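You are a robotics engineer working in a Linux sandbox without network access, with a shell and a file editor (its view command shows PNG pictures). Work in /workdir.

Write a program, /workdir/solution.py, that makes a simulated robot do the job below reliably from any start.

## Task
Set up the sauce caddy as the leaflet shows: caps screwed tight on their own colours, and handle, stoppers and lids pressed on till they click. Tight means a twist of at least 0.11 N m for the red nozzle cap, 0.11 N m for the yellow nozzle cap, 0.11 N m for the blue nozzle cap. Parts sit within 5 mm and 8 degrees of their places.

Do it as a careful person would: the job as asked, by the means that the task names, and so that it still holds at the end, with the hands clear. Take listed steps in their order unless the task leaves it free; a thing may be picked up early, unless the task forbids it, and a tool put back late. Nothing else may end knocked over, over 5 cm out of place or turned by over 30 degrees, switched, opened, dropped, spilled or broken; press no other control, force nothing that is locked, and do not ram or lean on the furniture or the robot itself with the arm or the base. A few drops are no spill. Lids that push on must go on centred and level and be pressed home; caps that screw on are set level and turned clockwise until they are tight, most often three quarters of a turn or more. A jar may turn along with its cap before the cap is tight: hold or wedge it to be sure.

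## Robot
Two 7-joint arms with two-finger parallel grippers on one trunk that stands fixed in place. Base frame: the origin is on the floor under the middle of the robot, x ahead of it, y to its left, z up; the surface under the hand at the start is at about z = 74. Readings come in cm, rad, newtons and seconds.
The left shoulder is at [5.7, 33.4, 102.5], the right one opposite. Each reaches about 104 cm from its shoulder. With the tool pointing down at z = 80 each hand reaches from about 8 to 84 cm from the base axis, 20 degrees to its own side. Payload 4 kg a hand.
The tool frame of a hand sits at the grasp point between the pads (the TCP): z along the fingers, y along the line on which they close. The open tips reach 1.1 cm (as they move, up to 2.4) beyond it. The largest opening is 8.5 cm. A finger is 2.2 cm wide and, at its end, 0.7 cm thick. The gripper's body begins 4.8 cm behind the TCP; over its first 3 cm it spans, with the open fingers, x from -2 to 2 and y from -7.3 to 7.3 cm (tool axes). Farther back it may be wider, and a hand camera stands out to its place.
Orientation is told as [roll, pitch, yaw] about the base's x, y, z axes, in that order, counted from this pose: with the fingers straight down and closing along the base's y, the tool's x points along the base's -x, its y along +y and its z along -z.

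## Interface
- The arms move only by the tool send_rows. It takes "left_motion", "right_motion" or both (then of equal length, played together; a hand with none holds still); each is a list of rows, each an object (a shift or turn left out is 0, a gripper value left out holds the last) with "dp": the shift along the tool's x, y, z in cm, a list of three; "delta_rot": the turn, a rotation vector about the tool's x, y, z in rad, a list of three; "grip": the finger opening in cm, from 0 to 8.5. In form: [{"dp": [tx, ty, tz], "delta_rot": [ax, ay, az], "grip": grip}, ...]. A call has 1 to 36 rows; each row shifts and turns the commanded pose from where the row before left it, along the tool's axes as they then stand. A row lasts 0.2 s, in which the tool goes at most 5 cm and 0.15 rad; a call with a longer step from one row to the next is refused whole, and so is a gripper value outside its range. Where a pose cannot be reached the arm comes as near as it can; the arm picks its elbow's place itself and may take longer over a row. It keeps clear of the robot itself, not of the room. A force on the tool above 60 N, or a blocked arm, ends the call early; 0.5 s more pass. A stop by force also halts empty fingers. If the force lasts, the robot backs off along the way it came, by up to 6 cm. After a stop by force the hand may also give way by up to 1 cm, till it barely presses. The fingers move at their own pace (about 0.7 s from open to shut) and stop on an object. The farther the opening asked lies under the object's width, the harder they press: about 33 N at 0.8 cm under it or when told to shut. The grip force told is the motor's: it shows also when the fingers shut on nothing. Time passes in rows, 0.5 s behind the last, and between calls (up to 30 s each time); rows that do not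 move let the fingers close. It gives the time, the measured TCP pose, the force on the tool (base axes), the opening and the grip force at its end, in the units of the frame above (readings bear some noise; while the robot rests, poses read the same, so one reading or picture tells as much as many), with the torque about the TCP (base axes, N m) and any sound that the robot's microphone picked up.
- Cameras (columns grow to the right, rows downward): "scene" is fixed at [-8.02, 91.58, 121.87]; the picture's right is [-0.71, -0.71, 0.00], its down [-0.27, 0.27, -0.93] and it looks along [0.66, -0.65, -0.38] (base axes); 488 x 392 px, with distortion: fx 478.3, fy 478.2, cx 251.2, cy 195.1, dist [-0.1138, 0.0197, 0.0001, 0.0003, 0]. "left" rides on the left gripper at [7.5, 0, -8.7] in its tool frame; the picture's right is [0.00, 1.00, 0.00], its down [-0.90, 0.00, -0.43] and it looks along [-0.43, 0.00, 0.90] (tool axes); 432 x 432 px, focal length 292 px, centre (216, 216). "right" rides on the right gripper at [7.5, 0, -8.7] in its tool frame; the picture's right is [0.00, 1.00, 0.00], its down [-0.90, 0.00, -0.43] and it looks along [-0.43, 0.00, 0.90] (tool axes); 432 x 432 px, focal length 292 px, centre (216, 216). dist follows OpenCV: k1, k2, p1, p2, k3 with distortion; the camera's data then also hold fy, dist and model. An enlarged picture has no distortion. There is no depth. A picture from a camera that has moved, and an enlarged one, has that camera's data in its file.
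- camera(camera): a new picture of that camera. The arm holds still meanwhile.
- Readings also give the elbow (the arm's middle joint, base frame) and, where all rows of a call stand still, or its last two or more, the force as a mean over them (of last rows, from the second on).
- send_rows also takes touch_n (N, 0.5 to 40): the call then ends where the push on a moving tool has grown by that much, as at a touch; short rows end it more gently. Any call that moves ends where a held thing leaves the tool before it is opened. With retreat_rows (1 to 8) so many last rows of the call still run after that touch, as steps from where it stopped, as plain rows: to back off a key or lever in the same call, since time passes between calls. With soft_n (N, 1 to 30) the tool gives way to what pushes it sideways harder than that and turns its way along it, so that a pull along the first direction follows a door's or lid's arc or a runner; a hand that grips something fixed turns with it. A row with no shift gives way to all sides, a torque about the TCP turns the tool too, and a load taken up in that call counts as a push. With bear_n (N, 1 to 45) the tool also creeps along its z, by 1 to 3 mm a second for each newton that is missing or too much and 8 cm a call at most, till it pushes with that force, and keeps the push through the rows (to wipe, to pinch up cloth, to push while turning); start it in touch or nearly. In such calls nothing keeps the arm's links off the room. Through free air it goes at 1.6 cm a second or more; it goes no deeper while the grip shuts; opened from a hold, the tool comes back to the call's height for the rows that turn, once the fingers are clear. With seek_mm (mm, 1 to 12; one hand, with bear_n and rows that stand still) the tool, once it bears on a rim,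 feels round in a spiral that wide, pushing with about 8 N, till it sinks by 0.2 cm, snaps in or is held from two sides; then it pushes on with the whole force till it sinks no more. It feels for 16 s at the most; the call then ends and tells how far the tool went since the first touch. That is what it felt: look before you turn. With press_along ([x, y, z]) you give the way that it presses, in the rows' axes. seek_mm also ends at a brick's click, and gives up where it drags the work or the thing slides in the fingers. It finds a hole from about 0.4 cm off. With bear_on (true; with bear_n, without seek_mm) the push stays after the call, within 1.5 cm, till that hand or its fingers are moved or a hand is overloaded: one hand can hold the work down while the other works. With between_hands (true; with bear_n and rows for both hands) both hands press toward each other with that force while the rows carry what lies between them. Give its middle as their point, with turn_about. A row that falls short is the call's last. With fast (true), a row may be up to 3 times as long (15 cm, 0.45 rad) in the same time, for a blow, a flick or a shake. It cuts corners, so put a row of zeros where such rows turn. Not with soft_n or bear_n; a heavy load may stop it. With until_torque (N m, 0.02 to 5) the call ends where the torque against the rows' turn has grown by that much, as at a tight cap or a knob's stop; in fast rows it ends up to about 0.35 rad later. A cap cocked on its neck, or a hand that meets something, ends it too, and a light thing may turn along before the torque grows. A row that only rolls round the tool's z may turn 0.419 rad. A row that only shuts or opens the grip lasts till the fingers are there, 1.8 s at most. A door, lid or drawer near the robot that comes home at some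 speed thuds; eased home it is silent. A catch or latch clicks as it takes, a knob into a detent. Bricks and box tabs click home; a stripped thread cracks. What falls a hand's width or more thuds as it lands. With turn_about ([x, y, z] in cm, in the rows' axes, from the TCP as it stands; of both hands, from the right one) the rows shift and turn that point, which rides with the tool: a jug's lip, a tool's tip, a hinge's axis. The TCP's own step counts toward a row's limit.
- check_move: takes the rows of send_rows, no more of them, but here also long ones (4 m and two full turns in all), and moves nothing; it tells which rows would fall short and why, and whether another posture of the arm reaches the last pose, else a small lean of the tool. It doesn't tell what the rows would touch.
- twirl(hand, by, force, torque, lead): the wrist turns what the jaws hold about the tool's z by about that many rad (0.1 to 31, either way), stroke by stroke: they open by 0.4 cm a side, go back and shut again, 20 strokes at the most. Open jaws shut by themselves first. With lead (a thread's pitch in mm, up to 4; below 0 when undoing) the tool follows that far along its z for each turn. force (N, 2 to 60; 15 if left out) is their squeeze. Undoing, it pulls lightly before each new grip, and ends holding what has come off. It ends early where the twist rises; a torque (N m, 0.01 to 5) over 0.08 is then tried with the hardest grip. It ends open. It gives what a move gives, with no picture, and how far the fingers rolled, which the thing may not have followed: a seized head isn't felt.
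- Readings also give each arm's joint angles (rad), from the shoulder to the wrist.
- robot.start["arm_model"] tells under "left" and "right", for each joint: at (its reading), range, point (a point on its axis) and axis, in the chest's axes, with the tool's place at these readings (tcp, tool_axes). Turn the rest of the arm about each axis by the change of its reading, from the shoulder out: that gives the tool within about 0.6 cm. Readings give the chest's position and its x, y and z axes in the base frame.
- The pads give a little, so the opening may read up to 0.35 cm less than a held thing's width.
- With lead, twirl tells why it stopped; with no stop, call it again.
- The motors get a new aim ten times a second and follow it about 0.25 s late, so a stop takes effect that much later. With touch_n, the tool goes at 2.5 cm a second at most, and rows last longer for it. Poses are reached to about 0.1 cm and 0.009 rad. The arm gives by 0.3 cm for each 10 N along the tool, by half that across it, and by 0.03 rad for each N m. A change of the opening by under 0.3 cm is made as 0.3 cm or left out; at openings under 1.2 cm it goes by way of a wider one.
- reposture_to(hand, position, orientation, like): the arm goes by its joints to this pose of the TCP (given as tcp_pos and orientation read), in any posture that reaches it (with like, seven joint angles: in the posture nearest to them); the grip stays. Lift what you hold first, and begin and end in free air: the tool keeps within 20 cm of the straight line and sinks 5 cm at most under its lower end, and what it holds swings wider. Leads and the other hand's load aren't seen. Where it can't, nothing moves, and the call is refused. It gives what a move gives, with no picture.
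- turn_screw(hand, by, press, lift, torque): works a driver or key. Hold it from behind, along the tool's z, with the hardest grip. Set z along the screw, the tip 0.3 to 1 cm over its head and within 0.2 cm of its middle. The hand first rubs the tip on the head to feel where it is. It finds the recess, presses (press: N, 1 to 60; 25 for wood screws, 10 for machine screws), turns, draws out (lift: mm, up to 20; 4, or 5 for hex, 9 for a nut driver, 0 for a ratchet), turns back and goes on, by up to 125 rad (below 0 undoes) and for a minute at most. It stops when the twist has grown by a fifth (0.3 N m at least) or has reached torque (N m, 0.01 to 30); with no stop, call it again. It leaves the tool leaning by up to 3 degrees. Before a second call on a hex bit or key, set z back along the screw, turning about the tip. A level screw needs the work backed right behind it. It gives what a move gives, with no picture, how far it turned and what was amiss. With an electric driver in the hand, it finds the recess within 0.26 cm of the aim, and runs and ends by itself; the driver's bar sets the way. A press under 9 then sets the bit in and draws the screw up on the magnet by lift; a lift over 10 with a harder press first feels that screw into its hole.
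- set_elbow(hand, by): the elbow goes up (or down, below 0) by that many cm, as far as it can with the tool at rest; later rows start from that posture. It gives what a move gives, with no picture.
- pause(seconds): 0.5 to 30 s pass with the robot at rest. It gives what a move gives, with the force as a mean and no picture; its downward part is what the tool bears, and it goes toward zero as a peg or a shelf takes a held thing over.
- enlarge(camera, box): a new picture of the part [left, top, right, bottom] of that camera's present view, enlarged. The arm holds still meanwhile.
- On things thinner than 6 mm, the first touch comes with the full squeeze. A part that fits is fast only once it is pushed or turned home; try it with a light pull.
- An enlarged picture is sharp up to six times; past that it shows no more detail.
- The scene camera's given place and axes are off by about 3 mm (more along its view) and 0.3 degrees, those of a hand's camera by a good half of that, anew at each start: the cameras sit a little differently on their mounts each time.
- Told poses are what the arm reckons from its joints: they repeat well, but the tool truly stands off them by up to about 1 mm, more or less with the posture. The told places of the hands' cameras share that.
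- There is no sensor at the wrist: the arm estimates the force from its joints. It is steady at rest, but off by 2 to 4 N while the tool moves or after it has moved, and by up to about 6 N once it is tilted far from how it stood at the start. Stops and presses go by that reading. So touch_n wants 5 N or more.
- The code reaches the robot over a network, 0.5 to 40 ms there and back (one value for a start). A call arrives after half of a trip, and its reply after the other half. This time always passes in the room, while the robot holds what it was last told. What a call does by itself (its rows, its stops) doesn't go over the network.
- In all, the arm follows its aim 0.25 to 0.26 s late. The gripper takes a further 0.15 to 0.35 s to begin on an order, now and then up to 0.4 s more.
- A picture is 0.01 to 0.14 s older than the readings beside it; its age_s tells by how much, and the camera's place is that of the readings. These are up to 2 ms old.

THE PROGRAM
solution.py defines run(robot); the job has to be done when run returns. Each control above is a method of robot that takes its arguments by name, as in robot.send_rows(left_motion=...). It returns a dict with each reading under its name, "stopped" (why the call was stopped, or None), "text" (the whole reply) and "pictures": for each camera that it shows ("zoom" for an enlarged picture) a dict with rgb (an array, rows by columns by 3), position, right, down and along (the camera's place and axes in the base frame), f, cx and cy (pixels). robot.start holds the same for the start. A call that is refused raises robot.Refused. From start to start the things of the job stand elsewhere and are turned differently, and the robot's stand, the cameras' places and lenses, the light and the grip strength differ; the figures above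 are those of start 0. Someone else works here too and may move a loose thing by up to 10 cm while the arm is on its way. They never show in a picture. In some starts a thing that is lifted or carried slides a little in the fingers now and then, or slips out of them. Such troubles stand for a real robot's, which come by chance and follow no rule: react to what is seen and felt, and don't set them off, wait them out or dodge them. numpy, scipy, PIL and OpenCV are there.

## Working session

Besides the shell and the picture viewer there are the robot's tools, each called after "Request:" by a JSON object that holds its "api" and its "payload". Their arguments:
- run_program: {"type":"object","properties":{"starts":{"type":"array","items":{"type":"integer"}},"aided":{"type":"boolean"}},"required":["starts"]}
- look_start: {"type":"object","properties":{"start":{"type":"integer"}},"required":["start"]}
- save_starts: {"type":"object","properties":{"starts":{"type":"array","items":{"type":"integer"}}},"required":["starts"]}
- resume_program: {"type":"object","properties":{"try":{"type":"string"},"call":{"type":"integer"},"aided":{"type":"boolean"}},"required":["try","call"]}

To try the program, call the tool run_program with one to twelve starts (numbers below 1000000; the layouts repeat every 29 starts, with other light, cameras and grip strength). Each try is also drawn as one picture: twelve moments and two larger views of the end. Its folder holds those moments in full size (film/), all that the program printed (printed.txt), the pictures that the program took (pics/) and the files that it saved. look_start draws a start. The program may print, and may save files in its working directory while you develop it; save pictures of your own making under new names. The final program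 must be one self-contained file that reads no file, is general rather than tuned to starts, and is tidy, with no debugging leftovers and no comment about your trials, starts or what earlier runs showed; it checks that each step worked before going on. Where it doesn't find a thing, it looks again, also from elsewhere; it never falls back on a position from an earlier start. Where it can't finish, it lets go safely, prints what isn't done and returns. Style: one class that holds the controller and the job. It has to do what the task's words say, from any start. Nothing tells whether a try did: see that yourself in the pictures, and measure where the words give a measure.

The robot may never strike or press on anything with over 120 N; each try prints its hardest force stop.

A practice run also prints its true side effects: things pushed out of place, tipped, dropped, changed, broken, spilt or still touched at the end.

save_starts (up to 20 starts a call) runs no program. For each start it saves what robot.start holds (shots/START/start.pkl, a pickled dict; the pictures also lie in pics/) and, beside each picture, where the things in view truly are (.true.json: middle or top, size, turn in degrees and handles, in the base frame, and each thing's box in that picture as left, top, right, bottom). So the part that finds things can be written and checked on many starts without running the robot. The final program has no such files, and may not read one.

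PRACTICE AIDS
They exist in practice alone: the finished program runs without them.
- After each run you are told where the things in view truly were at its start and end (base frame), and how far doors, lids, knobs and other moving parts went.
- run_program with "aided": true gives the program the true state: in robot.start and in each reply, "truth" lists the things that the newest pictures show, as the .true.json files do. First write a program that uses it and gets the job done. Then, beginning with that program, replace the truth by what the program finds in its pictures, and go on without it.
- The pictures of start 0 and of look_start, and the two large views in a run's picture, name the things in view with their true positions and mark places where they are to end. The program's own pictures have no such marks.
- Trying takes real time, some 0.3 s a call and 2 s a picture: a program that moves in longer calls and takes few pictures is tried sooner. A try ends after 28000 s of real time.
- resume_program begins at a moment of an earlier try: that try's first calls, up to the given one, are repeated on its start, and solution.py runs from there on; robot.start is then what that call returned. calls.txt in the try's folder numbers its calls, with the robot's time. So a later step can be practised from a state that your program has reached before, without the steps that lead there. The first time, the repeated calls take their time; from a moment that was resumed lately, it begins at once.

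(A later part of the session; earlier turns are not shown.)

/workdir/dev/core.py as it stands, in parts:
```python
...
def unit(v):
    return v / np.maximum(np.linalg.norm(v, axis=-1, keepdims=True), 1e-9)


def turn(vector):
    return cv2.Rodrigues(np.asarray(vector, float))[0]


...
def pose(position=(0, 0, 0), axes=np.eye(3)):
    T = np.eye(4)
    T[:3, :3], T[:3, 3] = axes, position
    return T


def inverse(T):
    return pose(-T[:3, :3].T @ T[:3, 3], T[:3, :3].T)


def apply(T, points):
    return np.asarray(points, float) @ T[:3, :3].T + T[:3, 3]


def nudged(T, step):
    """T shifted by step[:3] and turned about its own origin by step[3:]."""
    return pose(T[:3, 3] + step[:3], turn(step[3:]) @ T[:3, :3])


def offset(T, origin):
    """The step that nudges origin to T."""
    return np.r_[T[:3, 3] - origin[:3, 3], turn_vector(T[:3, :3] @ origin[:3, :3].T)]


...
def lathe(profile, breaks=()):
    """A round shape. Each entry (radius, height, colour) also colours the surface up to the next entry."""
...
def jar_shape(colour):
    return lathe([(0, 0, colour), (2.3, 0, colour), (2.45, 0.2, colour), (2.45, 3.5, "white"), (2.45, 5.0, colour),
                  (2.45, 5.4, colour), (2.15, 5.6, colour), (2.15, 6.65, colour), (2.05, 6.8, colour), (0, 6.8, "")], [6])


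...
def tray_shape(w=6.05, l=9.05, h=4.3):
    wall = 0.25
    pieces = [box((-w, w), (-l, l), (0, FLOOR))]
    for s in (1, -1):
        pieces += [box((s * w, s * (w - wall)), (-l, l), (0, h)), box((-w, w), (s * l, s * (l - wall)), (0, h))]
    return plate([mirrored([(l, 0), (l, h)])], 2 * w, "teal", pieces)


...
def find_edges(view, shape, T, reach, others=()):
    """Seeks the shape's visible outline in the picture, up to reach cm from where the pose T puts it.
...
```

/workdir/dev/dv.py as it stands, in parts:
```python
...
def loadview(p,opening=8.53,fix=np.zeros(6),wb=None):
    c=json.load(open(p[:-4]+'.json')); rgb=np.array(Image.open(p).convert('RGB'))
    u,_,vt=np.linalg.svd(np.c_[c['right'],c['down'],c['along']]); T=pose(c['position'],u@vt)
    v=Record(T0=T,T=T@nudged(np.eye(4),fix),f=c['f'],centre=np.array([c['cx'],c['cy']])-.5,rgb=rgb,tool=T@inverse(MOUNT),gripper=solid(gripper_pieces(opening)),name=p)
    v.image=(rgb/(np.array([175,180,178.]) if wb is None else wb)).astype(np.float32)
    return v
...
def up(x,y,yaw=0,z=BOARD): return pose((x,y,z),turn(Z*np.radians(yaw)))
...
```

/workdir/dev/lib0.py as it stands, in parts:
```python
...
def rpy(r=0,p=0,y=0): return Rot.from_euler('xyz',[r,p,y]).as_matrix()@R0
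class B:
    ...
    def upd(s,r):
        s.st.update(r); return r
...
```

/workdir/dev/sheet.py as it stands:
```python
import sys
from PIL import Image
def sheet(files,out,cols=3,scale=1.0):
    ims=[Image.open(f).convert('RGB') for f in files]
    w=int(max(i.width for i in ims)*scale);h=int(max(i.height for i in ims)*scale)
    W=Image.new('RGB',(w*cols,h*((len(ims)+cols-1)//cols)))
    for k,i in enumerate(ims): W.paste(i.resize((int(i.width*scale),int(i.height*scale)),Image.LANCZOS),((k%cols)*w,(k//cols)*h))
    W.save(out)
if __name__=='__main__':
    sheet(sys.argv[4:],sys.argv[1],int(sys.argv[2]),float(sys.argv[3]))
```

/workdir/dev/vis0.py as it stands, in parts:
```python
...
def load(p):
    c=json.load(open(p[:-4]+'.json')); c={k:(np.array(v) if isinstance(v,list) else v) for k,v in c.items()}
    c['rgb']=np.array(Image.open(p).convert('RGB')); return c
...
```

View /tmp/a.png

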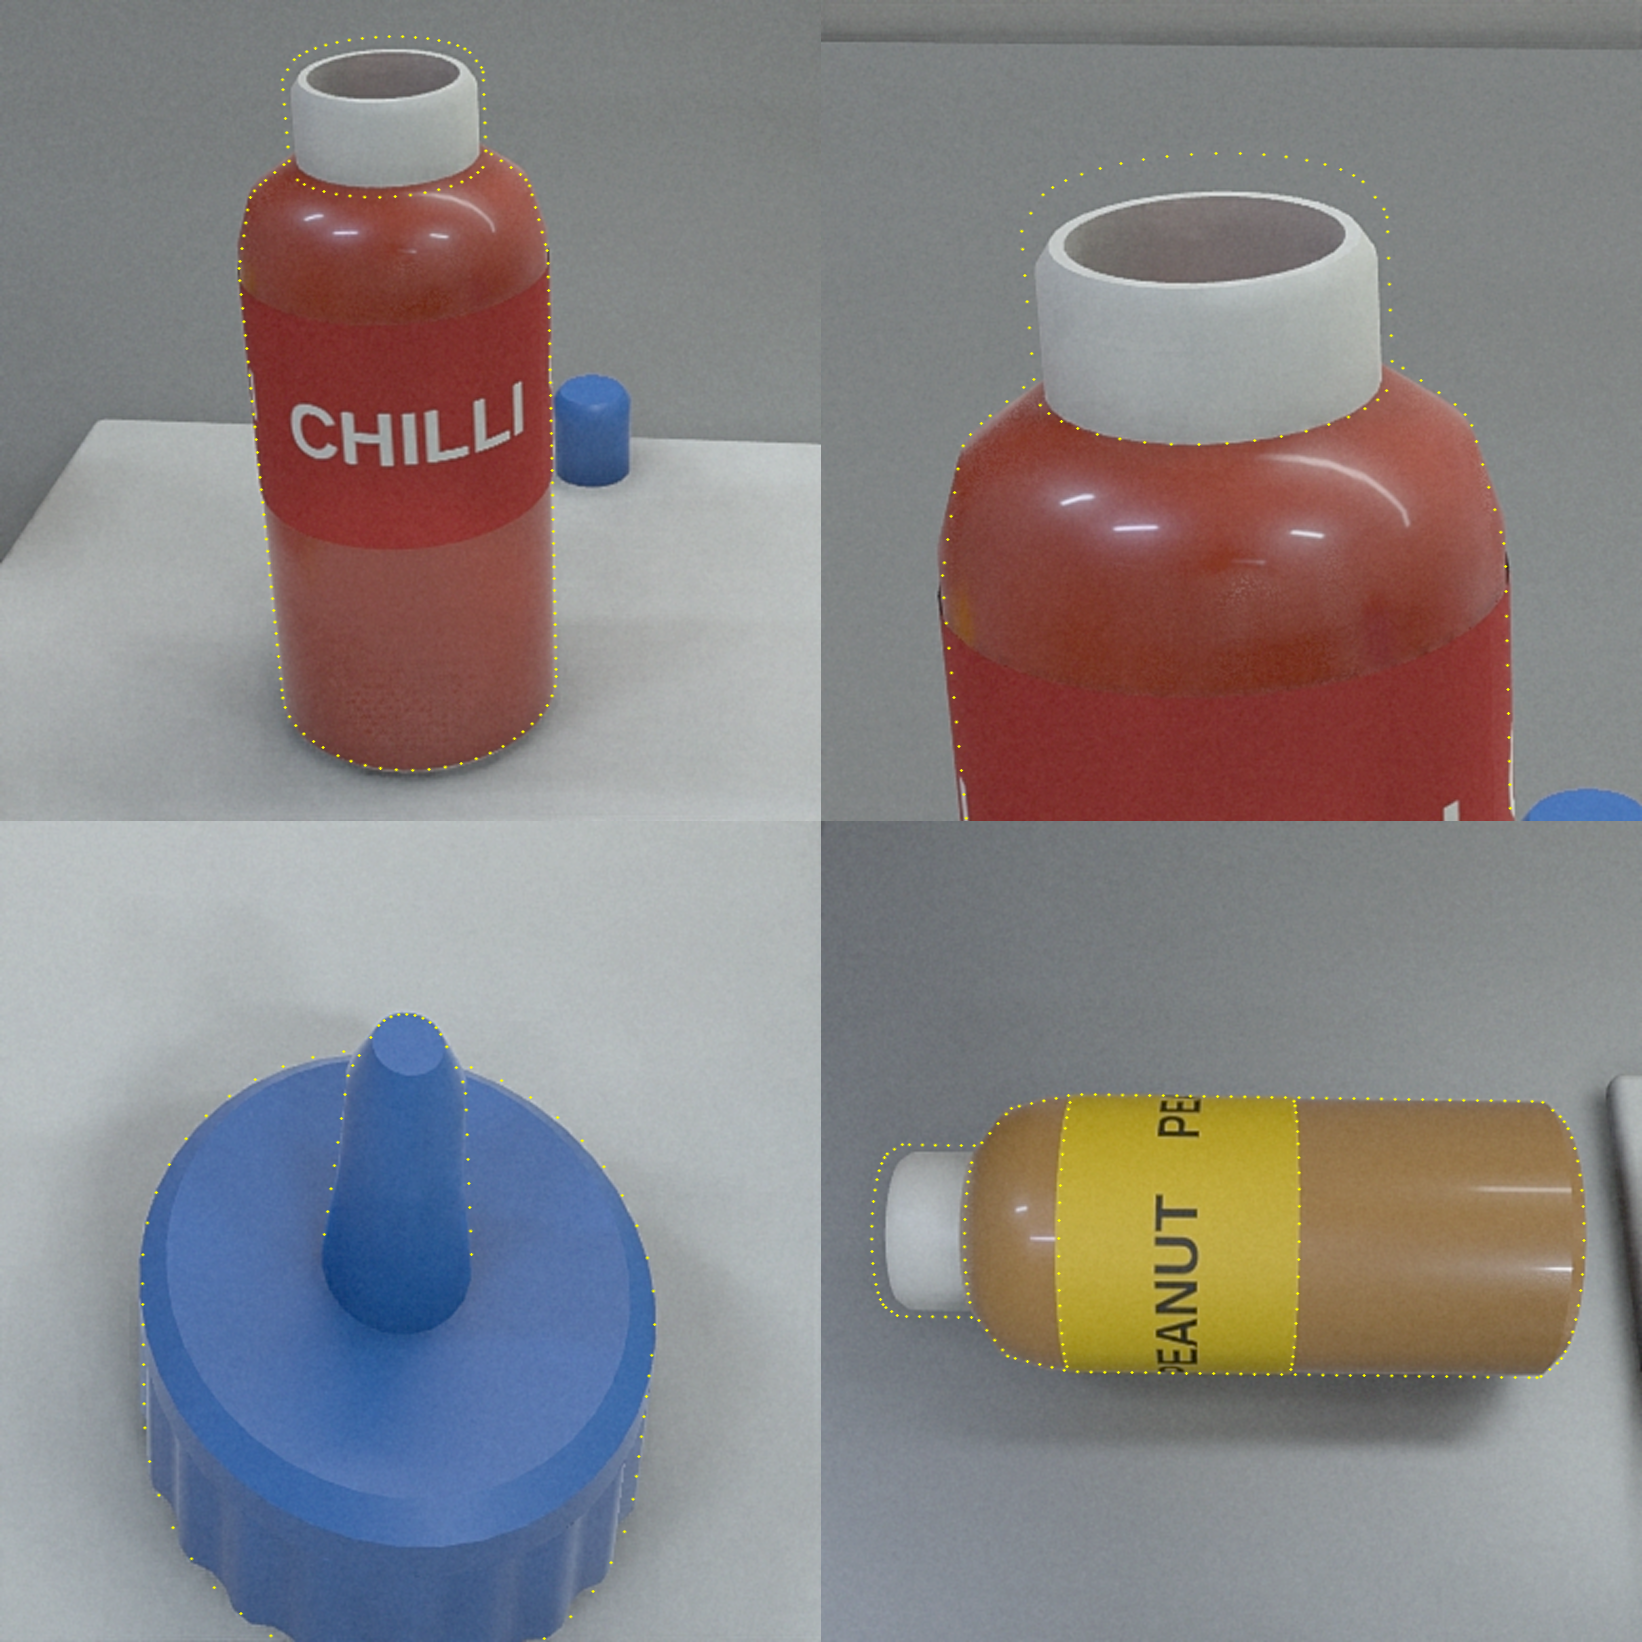

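View /tmp/b.png

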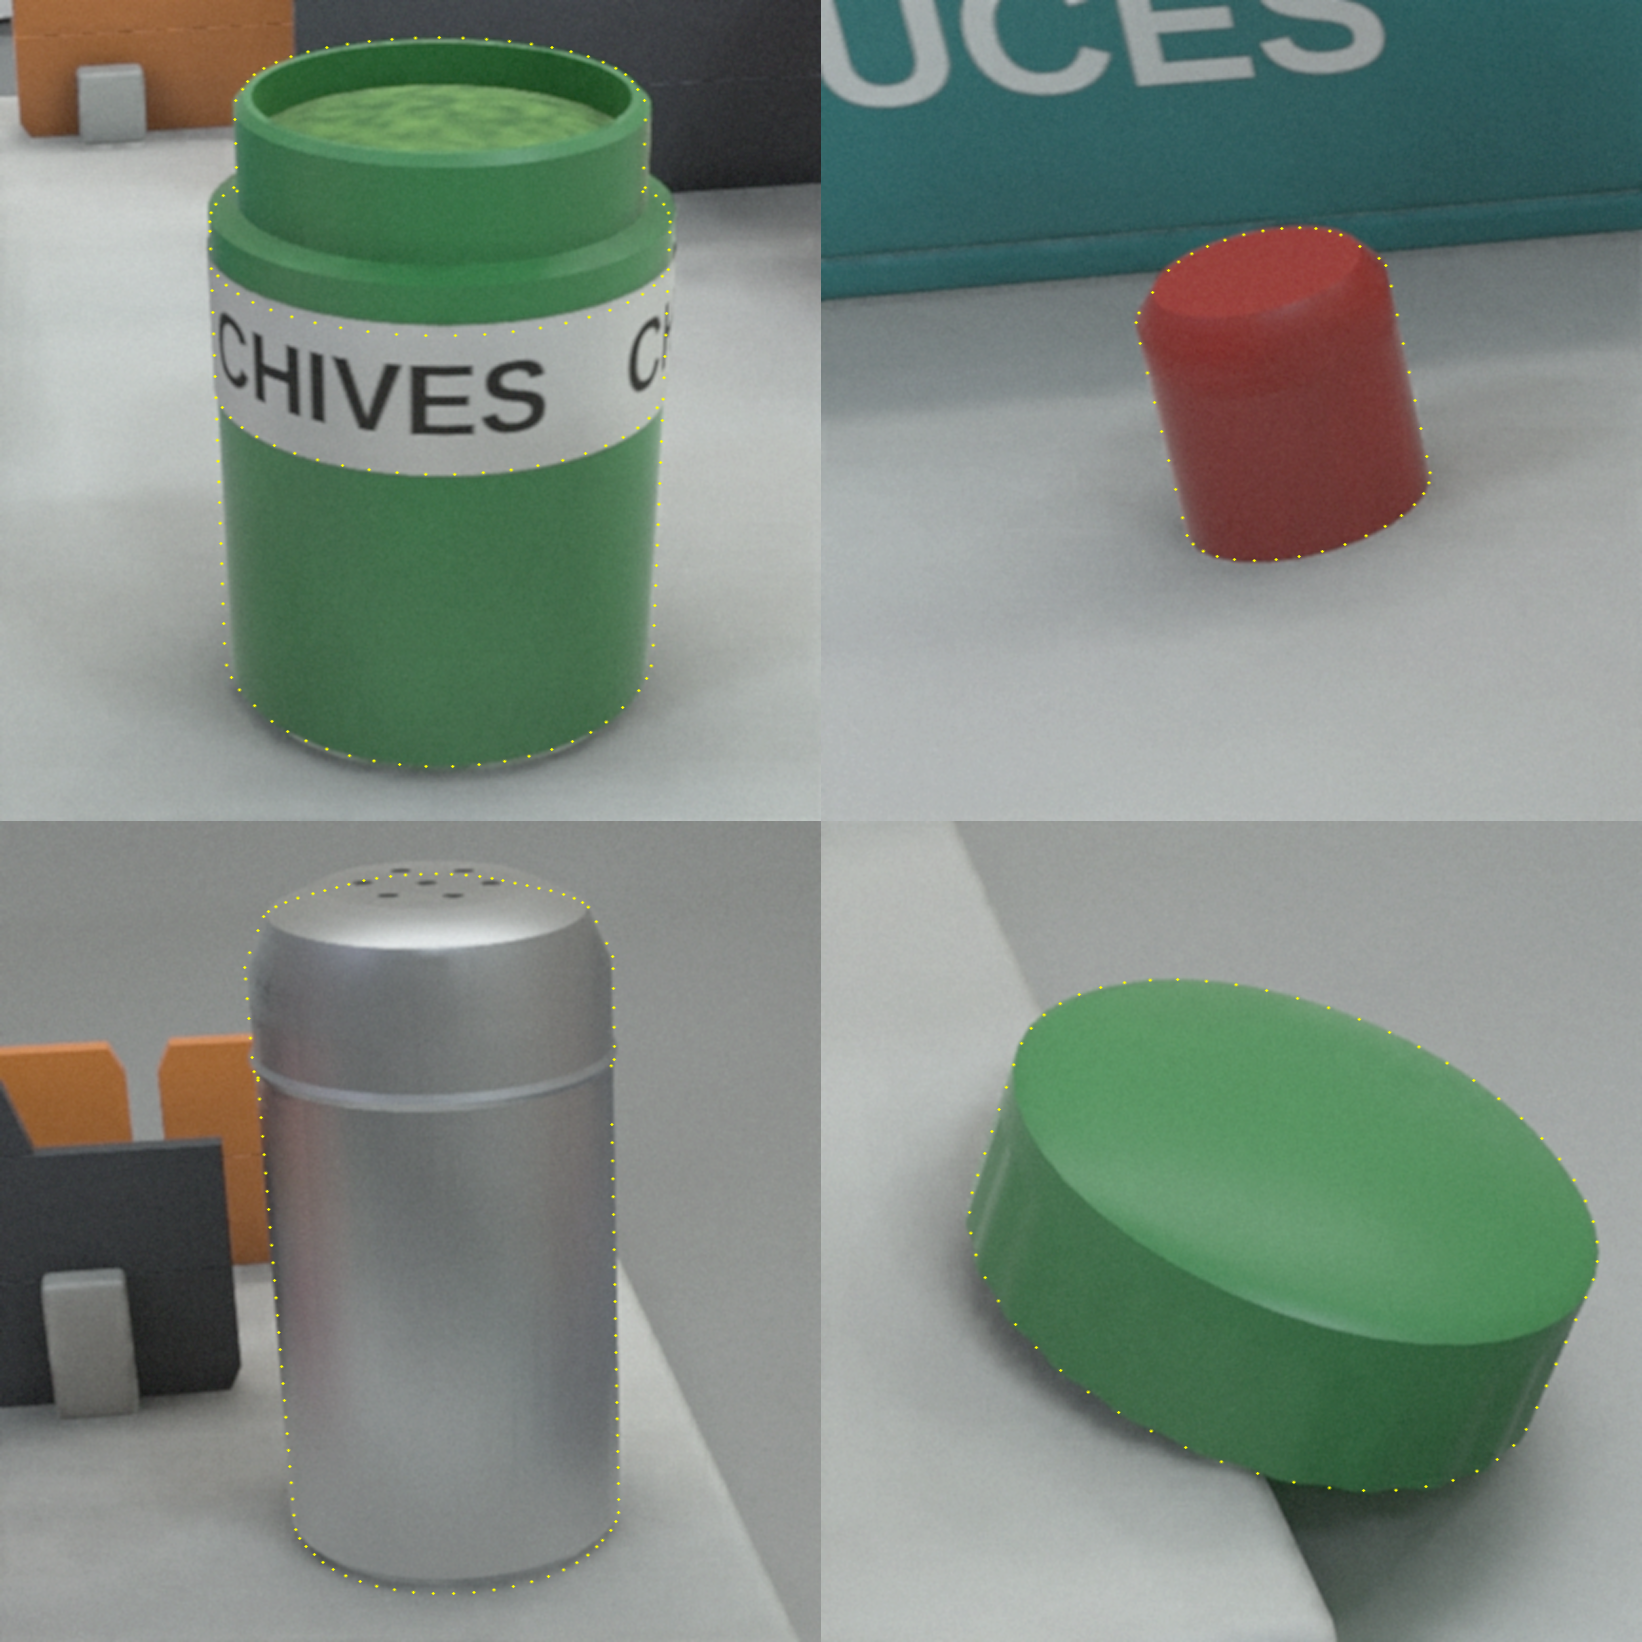

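```bash
cd /workdir; cat >> dev/dv.py <<'EOF'
def fit_profile(insts,prof,breaks,ties,sig=.08,reaches=(.3,.2,.15,.1,.08,.06,.06,.06)):
    """insts: [views, colours map, T, pose sigma, others]; ties: groups of vertices sharing a radius"""
    rz=np.array([p[:2] for p in prof],float); rz0=rz.copy(); m=len(rz); T0=[i[2].copy() for i in insts]
    B=[]
    for i in range(1,m-1):
        g=[t for t in ties if i in t]
        if g and g[0][0]!=i: continue
        b=np.zeros((m,2)); b[g[0] if g else [i],0]=1; B.append(b)
    for i in range(2,m):
        if rz[i,1]==rz[i-1,1]: B[-1][i,1]=1; continue
        b=np.zeros((m,2)); b[i,1]=1; B.append(b)
    B=np.array(B); x=np.zeros(len(B)); n=len(B)+6*len(insts)
    for reach in reaches:
        H=np.zeros((n,n)); g=np.zeros(n); res=[]
        for k,(views,cm,T,_,oth) in enumerate(insts):
            s=lathe([(r,z,cm.get(p[2],p[2])) for (r,z),p in zip(rz,prof)],breaks)
            for v in views:
                P,a,d,w=find_edges(v,s,T,reach,oth)
                if len(P)<3: continue
                l=apply(inverse(T),P); q=np.c_[np.hypot(l[:,0],l[:,1]),l[:,2]]; al=a@T[:3,:3]
                arz=np.c_[(al[:,:2]*unit(l[:,:2])).sum(1),al[:,2]]
                seg=np.diff(rz,axis=0); t=np.clip(((q[:,None]-rz[:-1])*seg).sum(2)/(seg**2).sum(1),0,1)
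                j=np.linalg.norm(rz[:-1]+t[...,None]*seg-q[:,None],axis=2).argmin(1); t=t[np.arange(len(j)),j]
                J=np.zeros((len(P),n)); J[:,:len(B)]=((B[:,j]*(1-t)[:,None]+B[:,j+1]*t[:,None])*arz).sum(2).T
                J[:,len(B)+6*k:len(B)+6*k+6]=np.c_[a,np.cross(P-T[:3,3],a)]
                px=np.linalg.norm(a,axis=1).mean(); sc=max(.7,reach*px/3); w=w/(1+(d/sc)**2)/(.5+(.025*px)**2)
                H+=J.T@(J*w[:,None]); g+=J.T@(w*d); res.append(round(float(np.sqrt((w*d*d).sum()/w.sum())/px),3))
        xs=np.r_[x,np.concatenate([offset(i[2],t) for i,t in zip(insts,T0)])]; sg=np.r_[np.full(len(B),sig),np.concatenate([i[3] for i in insts])]
        dx=np.linalg.solve(H+np.diag(sg**-2.),g-xs/sg**2); x+=dx[:len(B)]; rz=rz0+np.tensordot(x,B,1)
        for k,i in enumerate(insts): i[2]=nudged(i[2],dx[len(B)+6*k:][:6])
    print([(round(float(r),2),round(float(z),2)) for r,z in rz],'res',np.median(res)); 
    return rz
EOF
cat > /tmp/pf.py <<'EOF'
import sys; sys.path.insert(0,'/workdir/dev')
from dv import *
np.set_printoptions(precision=2,suppress=True,linewidth=150)
fix,_=pickle.load(open('/tmp/fix0.pkl','rb'))
V=[]
for run,last in (('003',99),('004',99),('005',55)):
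    c=0
    for p in sorted(glob.glob(f'runs/{run}_start0/pics/*.png')):
        if 'scene' in p or int(p.split('/')[-1][:3])>last: continue
        if 'left' in p: c=0
        if 'right' in p: c=1
        V.append(loadview(p,fix=fix[c]))
S=[.03,.03,.003,.0003,.0003,.0003]
lying=pose((58,61,76.5),turn(Z*np.radians(102))@turn(Y*np.pi/2))@pose((0,0,-5.95))
fit_profile([[V,{'b':'red','l':'red'},up(56.2,42.6),S,[]],[V,{'b':'brown','l':'blue'},up(52.5,23.3),S,[]],[V,{'b':'tan','l':'yellow'},lying,[.1,.1,.03,.01,.01,.02],[]]],
 [(0,0,'b'),(2.3,0,'b'),(2.5,.25,'b'),(2.5,4.7,'l'),(2.5,8.6,'b'),(2.25,9.7,'b'),(1.45,10.4,'white'),(1.45,11.65,'white'),(1.3,11.85,'white'),(0,11.85,'')],[6],[[2,3,4],[6,7]])
fit_profile([[V,{'c':'blue'},up(43.5,33.6),S,[]],[V,{'c':'yellow'},up(43.7,18.1),S,[]]],[(r,z,'c') for r,z in [(0, 0), (1.88, 0), (1.88, 1.7), (1.72, 1.85), (0.55, 1.85),(.45,2.6),(0.42, 3.7), (0.25, 4.2), (0, 4.2)]],[4],[[1,2]])
fit_profile([[V,{'c':'red'},up(50.1,4.9),S,[]],[V,{'c':'yellow'},up(50,49.7),S,[]],[V,{'c':'blue'},up(65,41.9),S,[]]],[(r,z,'c') for r,z in [(0, 0), (0.85, 0), (0.85, 1.75), (0.65, 2.0), (0, 2.0)]],[],[[1,2]])
c='c'
fit_profile([[V,{'c':'green'},up(52.4,-8.6),S,[]],[V,{'c':'pink'},up(64.5,-17.3),S,[(jar_shape('green'),up(52.4,-8.6))]]],[(0, 0, c), (2.3, 0, c), (2.42, 0.2, c), (2.42, 3.5, "white"), (2.42, 5.1, c),(2.42, 5.45, c), (2.15, 5.6, c), (2.15, 6.65, c), (2.05, 6.8, c), (0, 6.8, "")],[6],[[2,3,4,5],[6,7]])
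fit_profile([[V,{},up(66.9,-27),S,[]]],[(r, z, "steel") for r, z in [(0, 0), (2.1, 0), (2.25, 0.2), (2.25, 6.6), (2.3, 6.65), (2.3, 7.9),(2.05, 8.45), (1.2, 8.8), (0, 8.8)]],[],[[2,3],[4,5]])
fit_profile([[V,{'c':'green'},pose((54.9,-34.4,75.4),turn(np.radians(15)*np.array([.98,.2,0])))@pose((0,0,-.8)),[.05,.05,.05,.2,.2,.2],[]],[V,{'c':'pink'},up(69.6,10.4),[1,1,.003,.0003,.0003,.0003],[(tray_shape(),_)]]],[(r,z,'c') for r,z in [(0, 0), (2.53, 0), (2.53, 1.4), (1.5, 1.55), (0, 1.6)]],[],[[1,2]],reaches=(1.5,1,.5,.3,.2,.1,.1,.06))
EOF
python3 /tmp/pf.py
```

```text
[(0.0, 0.0), (2.21, 0.0), (2.48, 0.28), (2.48, 4.7), (2.48, 8.74), (2.3, 9.79), (1.46, 10.55), (1.46, 11.64), (1.29, 11.9), (0.0, 11.9)] res 0.045
[(0.0, 0.0), (1.85, 0.0), (1.85, 1.64), (1.72, 1.84), (0.52, 1.84), (0.39, 2.6), (0.39, 3.81), (0.31, 4.04), (0.0, 4.04)] res 0.045
[(0.0, 0.0), (0.8, 0.0), (0.8, 1.73), (0.64, 2.02), (0.0, 2.02)] res 0.033
[(0.0, 0.0), (1.95, 0.0), (2.44, 0.37), (2.44, 3.65), (2.44, 5.28), (2.44, 5.69), (2.25, 5.62), (2.25, 6.38), (1.97, 6.95), (0.0, 6.95)] res 0.054
[(0.0, 0.0), (2.0, 0.0), (2.28, 0.2), (2.28, 6.6), (2.29, 6.63), (2.29, 7.81), (1.93, 8.57), (1.19, 8.8), (0.0, 8.8)] res 0.031
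[(0.0, 0.0), (2.49, 0.0), (2.49, 1.48), (1.5, 1.55), (0.0, 1.6)] res 0.035
```

```bash
cd /workdir; cat > dev/lib1.py <<'EOF'
import numpy as np, re
from lib0 import *
class C(B):
    def show(s,h,r,tag):
        extra=[l for l in r['text'].split('\n') if not re.match(r'(time_s|left_|right_|chest|left joints|right joints)',l)]
        p,R=s.pose(h)
        print(f"{tag}: t{r['time_s']} p{np.round(p,2)} o{np.round(np.degrees(r[h+'_orientation']),1)} F{r[h+'_force']} M{r[h+'_torque']} w{r[h+'_gripper_width']} g{r[h+'_finger_force']}",' | '.join(e[:170] for e in extra))
    def go(s,h,p,yaw=None,step=4.5,grip=None,tag=None,**k):
        p0,Ra=s.pose(h); R=Ra if yaw is None else rpy(0,0,np.radians(yaw))
        rows=s.rows(p0,Ra,np.array(p,float),R,step,grip=grip)
        for i in range(0,len(rows),36): r=s.upd(s.r.send_rows(**{h+'_motion':rows[i:i+36]},**k))
        if tag or r['stopped'] or np.linalg.norm(s.pose(h)[0]-p)>.3: s.show(h,r,tag or 'go!')
        return r
    def raw(s,h,rows,tag,**k):
        r=s.upd(s.r.send_rows(**{h+'_motion':rows},**k))
        if tag: s.show(h,r,tag)
        return r
    def grip(s,h,w,tag=None): return s.raw(h,[{'grip':w}],tag)
    def fine(s,h,p,yaw): s.go(h,p,yaw); s.go(h,p,yaw)
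th=11.48; a=np.radians(th); ex=np.array([np.cos(a),np.sin(a),0]); ey=np.array([-np.sin(a),np.cos(a),0]); ez=np.array([0,0,1.])
def tray(x,y,z): return np.array([59.455,10.234,75.1])+x*ex+y*ey+z*ez
def tip(w): return np.sqrt(5.75**2-(w/2-.57)**2)-3.3
EOF
cat > solution.py <<'EOF'
import sys; sys.path.insert(0,'/workdir/dev')
from lib1 import *
def run(robot):
    b=C(robot); h='right'
    b.go('left',[45,42,104],45)
    for (x,y),sy in (((73.54,-6.28),2.95),((76.52,-21.0),-2.95)):
        b.go(h,[x-3,y,95],-78,grip=2.0); b.go(h,[x,y,86],-78); b.fine(h,[x,y,79.24],-78)
        b.grip(h,0,'grip div'); b.go(h,[x,y,84],-78,tag='lift'); b.go(h,[x-3,y,95],-78)
        robot.camera(camera=h)
        b.go(h,tray(0,sy,18),th); b.fine(h,tray(0,sy,9.5),th); robot.camera(camera=h)
        b.go(h,tray(0,sy,4.0),th,step=.5,touch_n=8,tag='insert div')
        b.grip(h,2,'open'); b.go(h,tray(0,sy,20),th)
    robot.camera(camera=h)
    p=np.array([69.66,-14.71,74.8+10.4+2.44])
    b.go(h,p+8*ez,-78,grip=2.5); b.fine(h,p,-78); b.grip(h,0,'grip handle'); b.go(h,p+9*ez,-78,tag='lift'); robot.camera(camera=h)
    b.go(h,tray(0,0,21),th-90); b.fine(h,tray(0,0,18),th-90); robot.camera(camera=h)
    b.go(h,tray(0,0,12),th-90,step=.5,touch_n=6,tag='insert handle')
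    for i in range(8):
        r=b.raw(h,[{'dp':[0,0,.15]},{},{}],'push')
        if r[h+'_force'][2]>35: break
    b.grip(h,2.5,'open'); b.go(h,tray(0,0,22),th-90); robot.camera(camera=h)
    b.go(h,[45,-25,104],-45)
    h='left'
    for (x,y),sy in (((52.52,23.33),-5.9),((56.2,42.6),5.9)):
        p=np.array([x,y,74.8+10.7+2.37])
        b.go(h,p+14*ez,th+60,grip=5); b.fine(h,p,th+60); b.grip(h,0,'grip bottle'); b.go(h,p+14*ez,th+60,tag='lift'); robot.camera(camera=h)
        b.go(h,tray(3,sy,26),th); b.fine(h,tray(3.03,sy,18.5),th); robot.camera(camera=h)
        b.go(h,tray(3.03,sy,12.5),th,step=.5,touch_n=6,tag='insert bottle')
        b.grip(h,4.5,'open'); b.go(h,tray(3,sy,26),th)
    robot.camera(camera=h)
    p=np.array([43.52,33.62,74.8+0.4+2.3])
    b.go(h,p+22*ez,th+30,grip=5.5); b.fine(h,p,th+30); b.grip(h,0,'grip cap'); b.go(h,p+22*ez,th+30,tag='lift'); robot.camera(camera=h)
    b.go(h,tray(3.03,-5.9,22),th+20); b.fine(h,tray(3.03,-5.9,16),th+20); robot.camera(camera=h)
EOF
```

```text
(no output)
```

Request:
{"api": "run_program", "payload": {"starts": [0]}}

```text
start 0: the program ran to its end; ended at 128 s after 92 calls; force stops 0; side effects: caddy blue top is still touched; picture: runs/006_start0/film.png
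truly, at the start (base frame, cm): short orange divider middle [73.5, -6.3, 76.8], turned -78.0 degrees; short orange divider middle [76.5, -21.0, 76.8], turned -78.0 degrees; chilli sauce bottle middle [56.2, 42.6, 80.7], turned 176.0 degrees; peanut sauce bottle middle [58.0, 61.0, 76.5], turned 12.0 degrees; sweet soy sauce bottle middle [52.5, 23.3, 80.7], turned -32.0 degrees; green topping jar middle [52.4, -8.6, 78.2], turned -112.0 degrees; pink topping jar middle [64.5, -17.3, 78.2], turned -157.0 degrees; steel pepper shaker middle [66.9, -27.0, 79.2], turned 90.0 degrees; black carrying handle middle [69.6, -14.7, 81.0], turned -78.0 degrees; red nozzle cap middle [40.1, 10.8, 76.6], turned -121.0 degrees; red tip stopper middle [50.1, 4.9, 75.8], turned -8.0 degrees; yellow nozzle cap middle [43.7, 18.1, 76.9], turned 10.0 degrees; yellow tip stopper middle [50.0, 49.7, 75.8], turned 8.0 degrees; blue nozzle cap middle [43.5, 33.6, 76.9], turned 74.0 degrees; blue tip stopper middle [65.0, 41.9, 75.8], turned -81.0 degrees; green jar lid middle [54.9, -34.4, 75.4], turned -40.0 degrees
truly, at the end (base frame, cm): short orange divider middle [58.8, 13.2, 77.2], turned 11.0 degrees; short orange divider middle [60.0, 7.3, 77.2], turned 11.0 degrees; chilli sauce bottle middle [61.2, 16.5, 81.1], turned 116.0 degrees; peanut sauce bottle middle [58.0, 61.0, 76.5], turned 12.0 degrees; sweet soy sauce bottle middle [63.2, 5.1, 81.1], turned -91.0 degrees; green topping jar middle [52.4, -8.6, 78.2], turned -112.0 degrees; pink topping jar middle [64.5, -17.3, 78.2], turned -157.0 degrees; steel pepper shaker middle [66.8, -27.0, 79.2], turned 90.0 degrees; black carrying handle middle [59.4, 10.3, 81.5], turned -79.0 degrees; red nozzle cap middle [40.1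, 10.8, 76.6], turned -121.0 degrees; red tip stopper middle [50.1, 4.9, 75.8], turned -8.0 degrees; yellow nozzle cap middle [43.7, 18.1, 76.9], turned 10.0 degrees; yellow tip stopper middle [50.0, 49.7, 75.8], turned 8.0 degrees; blue nozzle cap middle [63.6, 4.9, 90.4], turned 64.0 degrees; blue tip stopper middle [65.0, 41.9, 75.8], turned -81.0 degrees; green jar lid middle [54.9, -34.4, 75.4], turned -40.0 degrees
ng as the tool got
push: t62.3 p[59.41 10.24 88.1 ] o[ -0.2  -0.1 -78.8] F[-0.1, -0.7, 1.9] M[-0.01, -0.03, 0.03] w0.55 g30.7 
push: t63.5 p[59.41 10.26 88.09] o[ -0.2  -0.1 -78.8] F[-0.5, -0.9, 4.6] M[-0.04, -0.03, 0.03] w0.55 g30.3 
push: t64.6 p[59.4  10.26 88.09] o[ -0.1  -0.1 -78.7] F[-0.6, -1.1, 5.7] M[-0.02, 0.02, 0.02] w0.55 g30.1 
push: t65.7 p[59.42 10.28 88.08] o[  0.   -0.1 -78.7] F[-1.0, -1.4, 8.0] M[-0.04, 0.03, 0.02] w0.55 g30.9 
push: t66.8 p[59.41 10.27 88.08] o[  0.1  -0.1 -78.7] F[-0.3, -0.8, 9.1] M[-0.03, 0.05, -0.01] w0.55 g30.5 
push: t67.9 p[59.41 10.28 88.08] o[  0.2  -0.1 -78.7] F[-0.7, -1.2, 11.6] M[-0.03, 0.04, -0.02] w0.55 g30.6 
push: t69.0 p[59.41 10.28 88.08] o[  0.2  -0.1 -78.7] F[-1.0, -1.4, 12.8] M[-0.06, 0.05, -0.02] w0.55 g30.5 
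push: t70.1 p[59.46 10.29 88.07] o[  0.2  -0.1 -78.7] F[-1.7, -1.8, 15.2] M[-0.09, 0.08, -0.01] w0.55 g30.6 
open: t72.1 p[59.44 10.26 88.08] o[  0.2  -0.1 -78.7] F[-0.1, -0.8, -0.8] M[0.04, 0.05, -0.13] w2.48 g0.1 
go!: t73.2 p[59.48 10.21 95.89] o[ -0.5   0.  -78.6] F[-0.4, 0.1, -0.7] M[0.0, 0.1, -0.22] w2.48 g0.1 
grip bottle: t83.9 p[52.48 23.3  87.91] o[-0.1 -0.1 71.9] F[0.5, -1.8, 1.9] M[0.31, 0.16, 0.05] w2.85 g32.6 
lift: t85.2 p[ 52.49  23.41 101.86] o[ 0.   0.4 71.4] F[-0.9, -0.4, -1.7] M[-0.18, -0.1, -0.05] w2.85 g32.6 
insert bottle: t92.2 p[63.66  5.12 88.88] o[ 0.1  0.3 11.6] F[0.0, -0.7, -1.5] M[0.0, 0.04, 0.02] w2.85 g32.8 stopped in row 13 (left hand): the force on the tool changed by as much as was asked; the commanded pose now lies on the row's line, as far along as the tool got
open: t93.3 p[63.6   5.04 88.89] o[ 0.4 -0.1 11.6] F[1.3, -0.2, -0.1] M[-0.11, 0.28, -0.02] w4.47 g0.1 
grip bottle: t101.6 p[56.16 42.57 87.94] o[ 0.2  0.  71.5] F[0.9, 0.4, 0.9] M[-0.23, 0.15, 0.01] w2.88 g32.4 
lift: t102.9 p[ 56.13  42.68 101.78] o[ 0.   0.1 71.5] F[0.9, -0.6, -2.1] M[-0.03, -0.04, -0.15] w2.88 g33.3 
insert bottle: t111.3 p[61.19 16.54 88.34] o[ 0.1  0.  11.4] F[-0.3, 0.3, -1.3] M[-0.27, -0.13, 0.11] w2.88 g32.6 stopped in row 12 (left hand): the force on the tool changed by as much as was asked; the commanded pose now lies on the row's line, as far along as the tool got
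open: t112.4 p[61.2  16.54 88.35] o[ 0.1  0.  11.4] F[-0.2, 0.2, 0.6] M[-0.28, -0.13, 0.11] w4.53 g0.0 
grip cap: t120.8 p[43.54 33.63 77.51] o[-0.1  0.3 41.9] F[1.0, -0.3, 0.2] M[-0.17, 0.13, -0.01] w3.8 g32.7 
lift: t122.4 p[43.53 33.48 99.56] o[ 0.2  0.  41.4] F[1.3, 0.8, -0.4] M[-0.23, 0.21, -0.11] w3.8 g31.9
```

```bash
cd /workdir; d=$(ls -d runs/*|tail -1); cat $d/printed.txt; tail -1 $d/calls.txt; python3 dev/sheet.py /tmp/a.png 5 0.9 $(ls $d/pics/*.png | tail -n +4)
```

```text
go!: t8.4 p[72.64 -6.32 87.97] o[  0.3  -0.1 -78. ] F[-0.6, -0.6, -0.8] M[-0.01, 0.01, 0.17] w2.0 g0.0 right hand out of reach, approached as far as the arm can: row 3 (row 3: joint 4 at its end (1 is at the shoulder); short by 2.1 cm and 0.0 rad)
go!: t9.4 p[73.64 -6.19 79.55] o[  0.2   0.2 -77.9] F[-0.8, 0.6, 2.2] M[-0.26, -0.11, -0.13] w2.0 g0.1 
go!: t10.1 p[73.47 -6.36 78.89] o[  0.    0.2 -78. ] F[-1.0, -0.8, 0.5] M[0.28, -0.13, 0.05] w2.0 g0.1 
grip div: t11.4 p[73.49 -6.37 78.89] o[  0.1   0.2 -78. ] F[0.0, -0.2, 0.0] M[0.11, -0.07, 0.15] w0.4 g29.2 
lift: t13.1 p[73.4  -6.28 84.02] o[  0.1   0.  -78. ] F[-0.2, -0.9, 0.3] M[0.19, 0.14, -0.17] w0.4 g29.4 
go!: t16.0 p[70.73 -6.22 94.  ] o[  0.1  -0.1 -78.1] F[-1.2, 0.4, -0.8] M[-0.08, -0.03, -0.33] w0.4 g29.4 right hand out of reach, approached as far as the arm can: row 3 (row 3: joint 4 at its end (1 is at the shoulder); short by 1.0 cm and 0.0 rad)
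insert div: t23.8 p[58.84 13.2  79.29] o[ 0.1  0.1 11.4] F[-2.3, -1.3, 2.8] M[-0.01, -0.29, 0.09] w0.4 g29.5 
open: t24.9 p[58.78 13.1  79.1 ] o[-0.2  0.5 11.4] F[-1.9, -1.9, -1.0] M[0.09, -0.2, -0.05] w2.0 g0.2 
go!: t33.1 p[ 76.42 -20.94  78.93] o[ -0.3   0.  -77.7] F[0.4, 0.2, 0.2] M[-0.02, 0.18, -0.12] w2.0 g0.1 
grip div: t34.9 p[ 76.56 -21.02  79.31] o[ -0.2   0.  -78.2] F[-0.4, -0.2, -0.1] M[-0.09, 0.09, -0.06] w0.4 g29.6 
lift: t36.0 p[ 76.46 -21.01  83.97] o[  0.3  -0.2 -78.2] F[-0.6, -0.2, 0.5] M[0.09, -0.05, -0.02] w0.4 g28.5 
insert div: t44.8 p[59.98  7.4  79.67] o[ 0.   0.  11.6] F[-1.8, -1.4, -0.7] M[0.03, -0.17, 0.09] w0.4 g29.5 stopped in row 11 (right hand): the force on the tool changed by as much as was asked; the commanded pose now lies on the row's line, as far along as the tool got
open: t45.9 p[59.98  7.4  79.67] o[ 0.   0.  11.6] F[-1.6, -0.8, -1.5] M[0.03, -0.22, 0.08] w2.0 g0.0 
grip handle: t53.2 p[ 69.66 -14.7   87.57] o[  0.1   0.  -77.8] F[0.0, -1.6, 0.2] M[0.29, 0.03, -0.07] w0.55 g30.0 
lift: t54.5 p[ 69.69 -14.69  96.64] o[  0.    0.  -77.8] F[0.1, 0.4, -1.2] M[-0.06, 0.1, -0.03] w0.55 g30.7 
insert handle: t61.2 p[59.41 10.23 88.12] o[ -0.3   0.  -78.8] F[-0.1, -0.9, 0.5] M[0.05, -0.02, 0.04] w0.55 g30.6 stopped in row 13 (right hand): the force on the tool changed by as much as was asked; the commanded pose now lies on the row's line, as far along as the tool got
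push: t62.3 p[59.41 10.24 88.1 ] o[ -0.2  -0.1 -78.8] F[-0.1, -0.7, 1.9] M[-0.01, -0.03, 0.03] w0.55 g30.7 
push: t63.5 p[59.41 10.26 88.09] o[ -0.2  -0.1 -78.8] F[-0.5, -0.9, 4.6] M[-0.04, -0.03, 0.03] w0.55 g30.3 
push: t64.6 p[59.4  10.26 88.09] o[ -0.1  -0.1 -78.7] F[-0.6, -1.1, 5.7] M[-0.02, 0.02, 0.02] w0.55 g30.1 
push: t65.7 p[59.42 10.28 88.08] o[  0.   -0.1 -78.7] F[-1.0, -1.4, 8.0] M[-0.04, 0.03, 0.02] w0.55 g30.9 
push: t66.8 p[59.41 10.27 88.08] o[  0.1  -0.1 -78.7] F[-0.3, -0.8, 9.1] M[-0.03, 0.05, -0.01] w0.55 g30.5 
push: t67.9 p[59.41 10.28 88.08] o[  0.2  -0.1 -78.7] F[-0.7, -1.2, 11.6] M[-0.03, 0.04, -0.02] w0.55 g30.6 
push: t69.0 p[59.41 10.28 88.08] o[  0.2  -0.1 -78.7] F[-1.0, -1.4, 12.8] M[-0.06, 0.05, -0.02] w0.55 g30.5 
push: t70.1 p[59.46 10.29 88.07] o[  0.2  -0.1 -78.7] F[-1.7, -1.8, 15.2] M[-0.09, 0.08, -0.01] w0.55 g30.6 
open: t72.1 p[59.44 10.26 88.08] o[  0.2  -0.1 -78.7] F[-0.1, -0.8, -0.8] M[0.04, 0.05, -0.13] w2.48 g0.1 
go!: t73.2 p[59.48 10.21 95.89] o[ -0.5   0.  -78.6] F[-0.4, 0.1, -0.7] M[0.0, 0.1, -0.22] w2.48 g0.1 
grip bottle: t83.9 p[52.48 23.3  87.91] o[-0.1 -0.1 71.9] F[0.5, -1.8, 1.9] M[0.31, 0.16, 0.05] w2.85 g32.6 
lift: t85.2 p[ 52.49  23.41 101.86] o[ 0.   0.4 71.4] F[-0.9, -0.4, -1.7] M[-0.18, -0.1, -0.05] w2.85 g32.6 
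insert bottle: t92.2 p[63.66  5.12 88.88] o[ 0.1  0.3 11.6] F[0.0, -0.7, -1.5] M[0.0, 0.04, 0.02] w2.85 g32.8 stopped in row 13 (left hand): the force on the tool changed by as much as was asked; the commanded pose now lies on the row's line, as far along as the tool got
open: t93.3 p[63.6   5.04 88.89] o[ 0.4 -0.1 11.6] F[1.3, -0.2, -0.1] M[-0.11, 0.28, -0.02] w4.47 g0.1 
grip bottle: t101.6 p[56.16 42.57 87.94] o[ 0.2  0.  71.5] F[0.9, 0.4, 0.9] M[-0.23, 0.15, 0.01] w2.88 g32.4 
lift: t102.9 p[ 56.13  42.68 101.78] o[ 0.   0.1 71.5] F[0.9, -0.6, -2.1] M[-0.03, -0.04, -0.15] w2.88 g33.3 
insert bottle: t111.3 p[61.19 16.54 88.34] o[ 0.1  0.  11.4] F[-0.3, 0.3, -1.3] M[-0.27, -0.13, 0.11] w2.88 g32.6 stopped in row 12 (left hand): the force on the tool changed by as much as was asked; the commanded pose now lies on the row's line, as far along as the tool got
open: t112.4 p[61.2  16.54 88.35] o[ 0.1  0.  11.4] F[-0.2, 0.2, 0.6] M[-0.28, -0.13, 0.11] w4.53 g0.0 
grip cap: t120.8 p[43.54 33.63 77.51] o[-0.1  0.3 41.9] F[1.0, -0.3, 0.2] M[-0.17, 0.13, -0.01] w3.8 g32.7 
lift: t122.4 p[43.53 33.48 99.56] o[ 0.2  0.  41.4] F[1.3, 0.8, -0.4] M[-0.23, 0.21, -0.11] w3.8 g31.9 
92 127.7 s camera
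```

View /tmp/a.png

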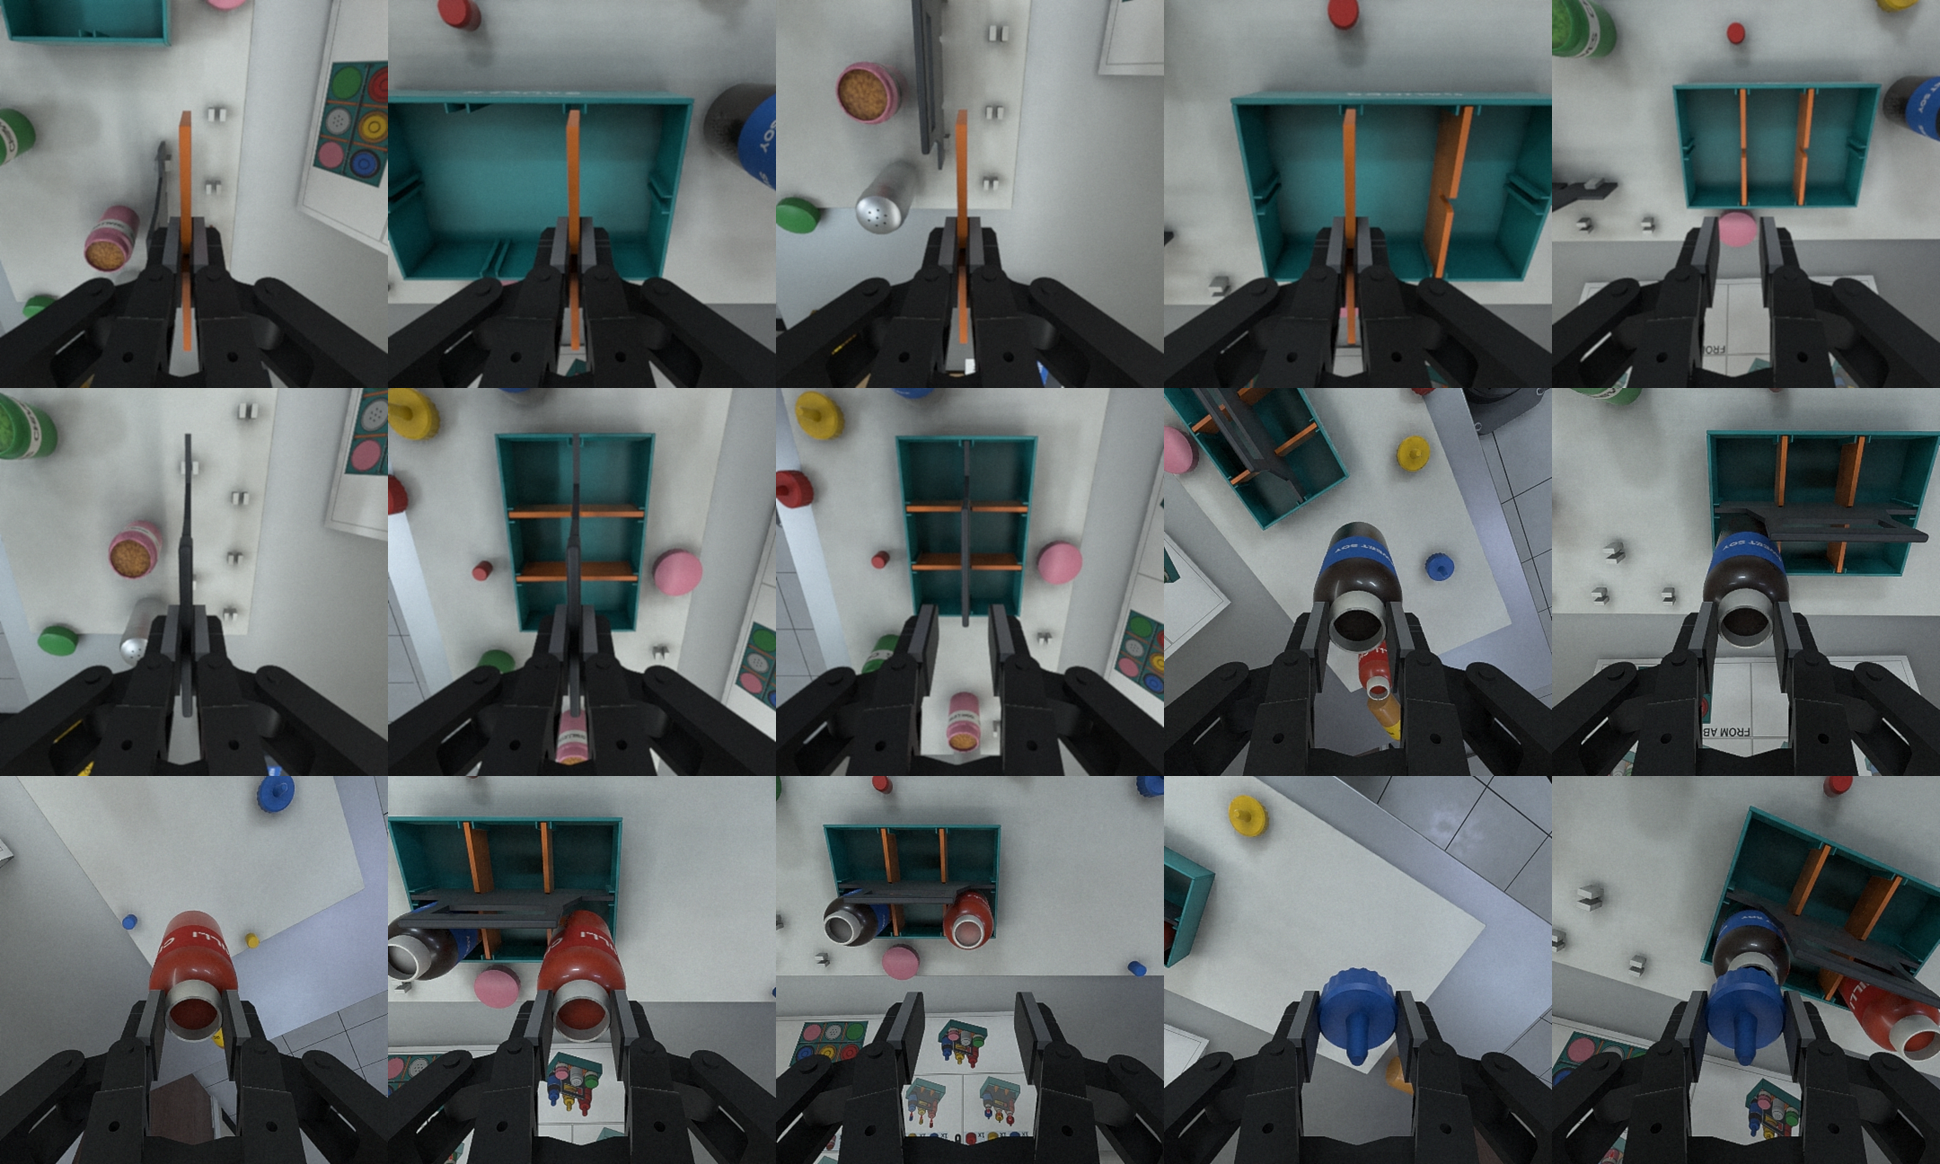

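```bash
cd /workdir; cat > solution.py <<'EOF'
import sys; sys.path.insert(0,'/workdir/dev')
from lib1 import *
def run(robot):
    b=C(robot); h='left'
    print(list(b.st))
    b.upd(robot.pause(seconds=.5))
    p,_=b.pose(h); p=p+[-.38,.2,0]
    b.go(h,p,th+25); b.upd(robot.pause(seconds=.5))
    b.go(h,p-4*ez,step=.4,touch_n=6,tag='set cap')
    b.raw(h,[{}]*5,'bear',bear_n=8)
    for k in range(10):
        for j in range(2):
            r=b.raw(h,[{'delta_rot':[0,0,.0875]}]*5+[{},{}],f'turn{k}',bear_n=20,until_torque=.25)
            if r['stopped']: break
        robot.camera(camera=h)
        if r['stopped']: break
        b.grip(h,4.4)
        b.raw(h,[{'delta_rot':[0,0,-.4375*2/3]}]*3,None)
        b.grip(h,0,'regrip')
    b.grip(h,4.4,'open')
EOF
```

```text
(no output)
```

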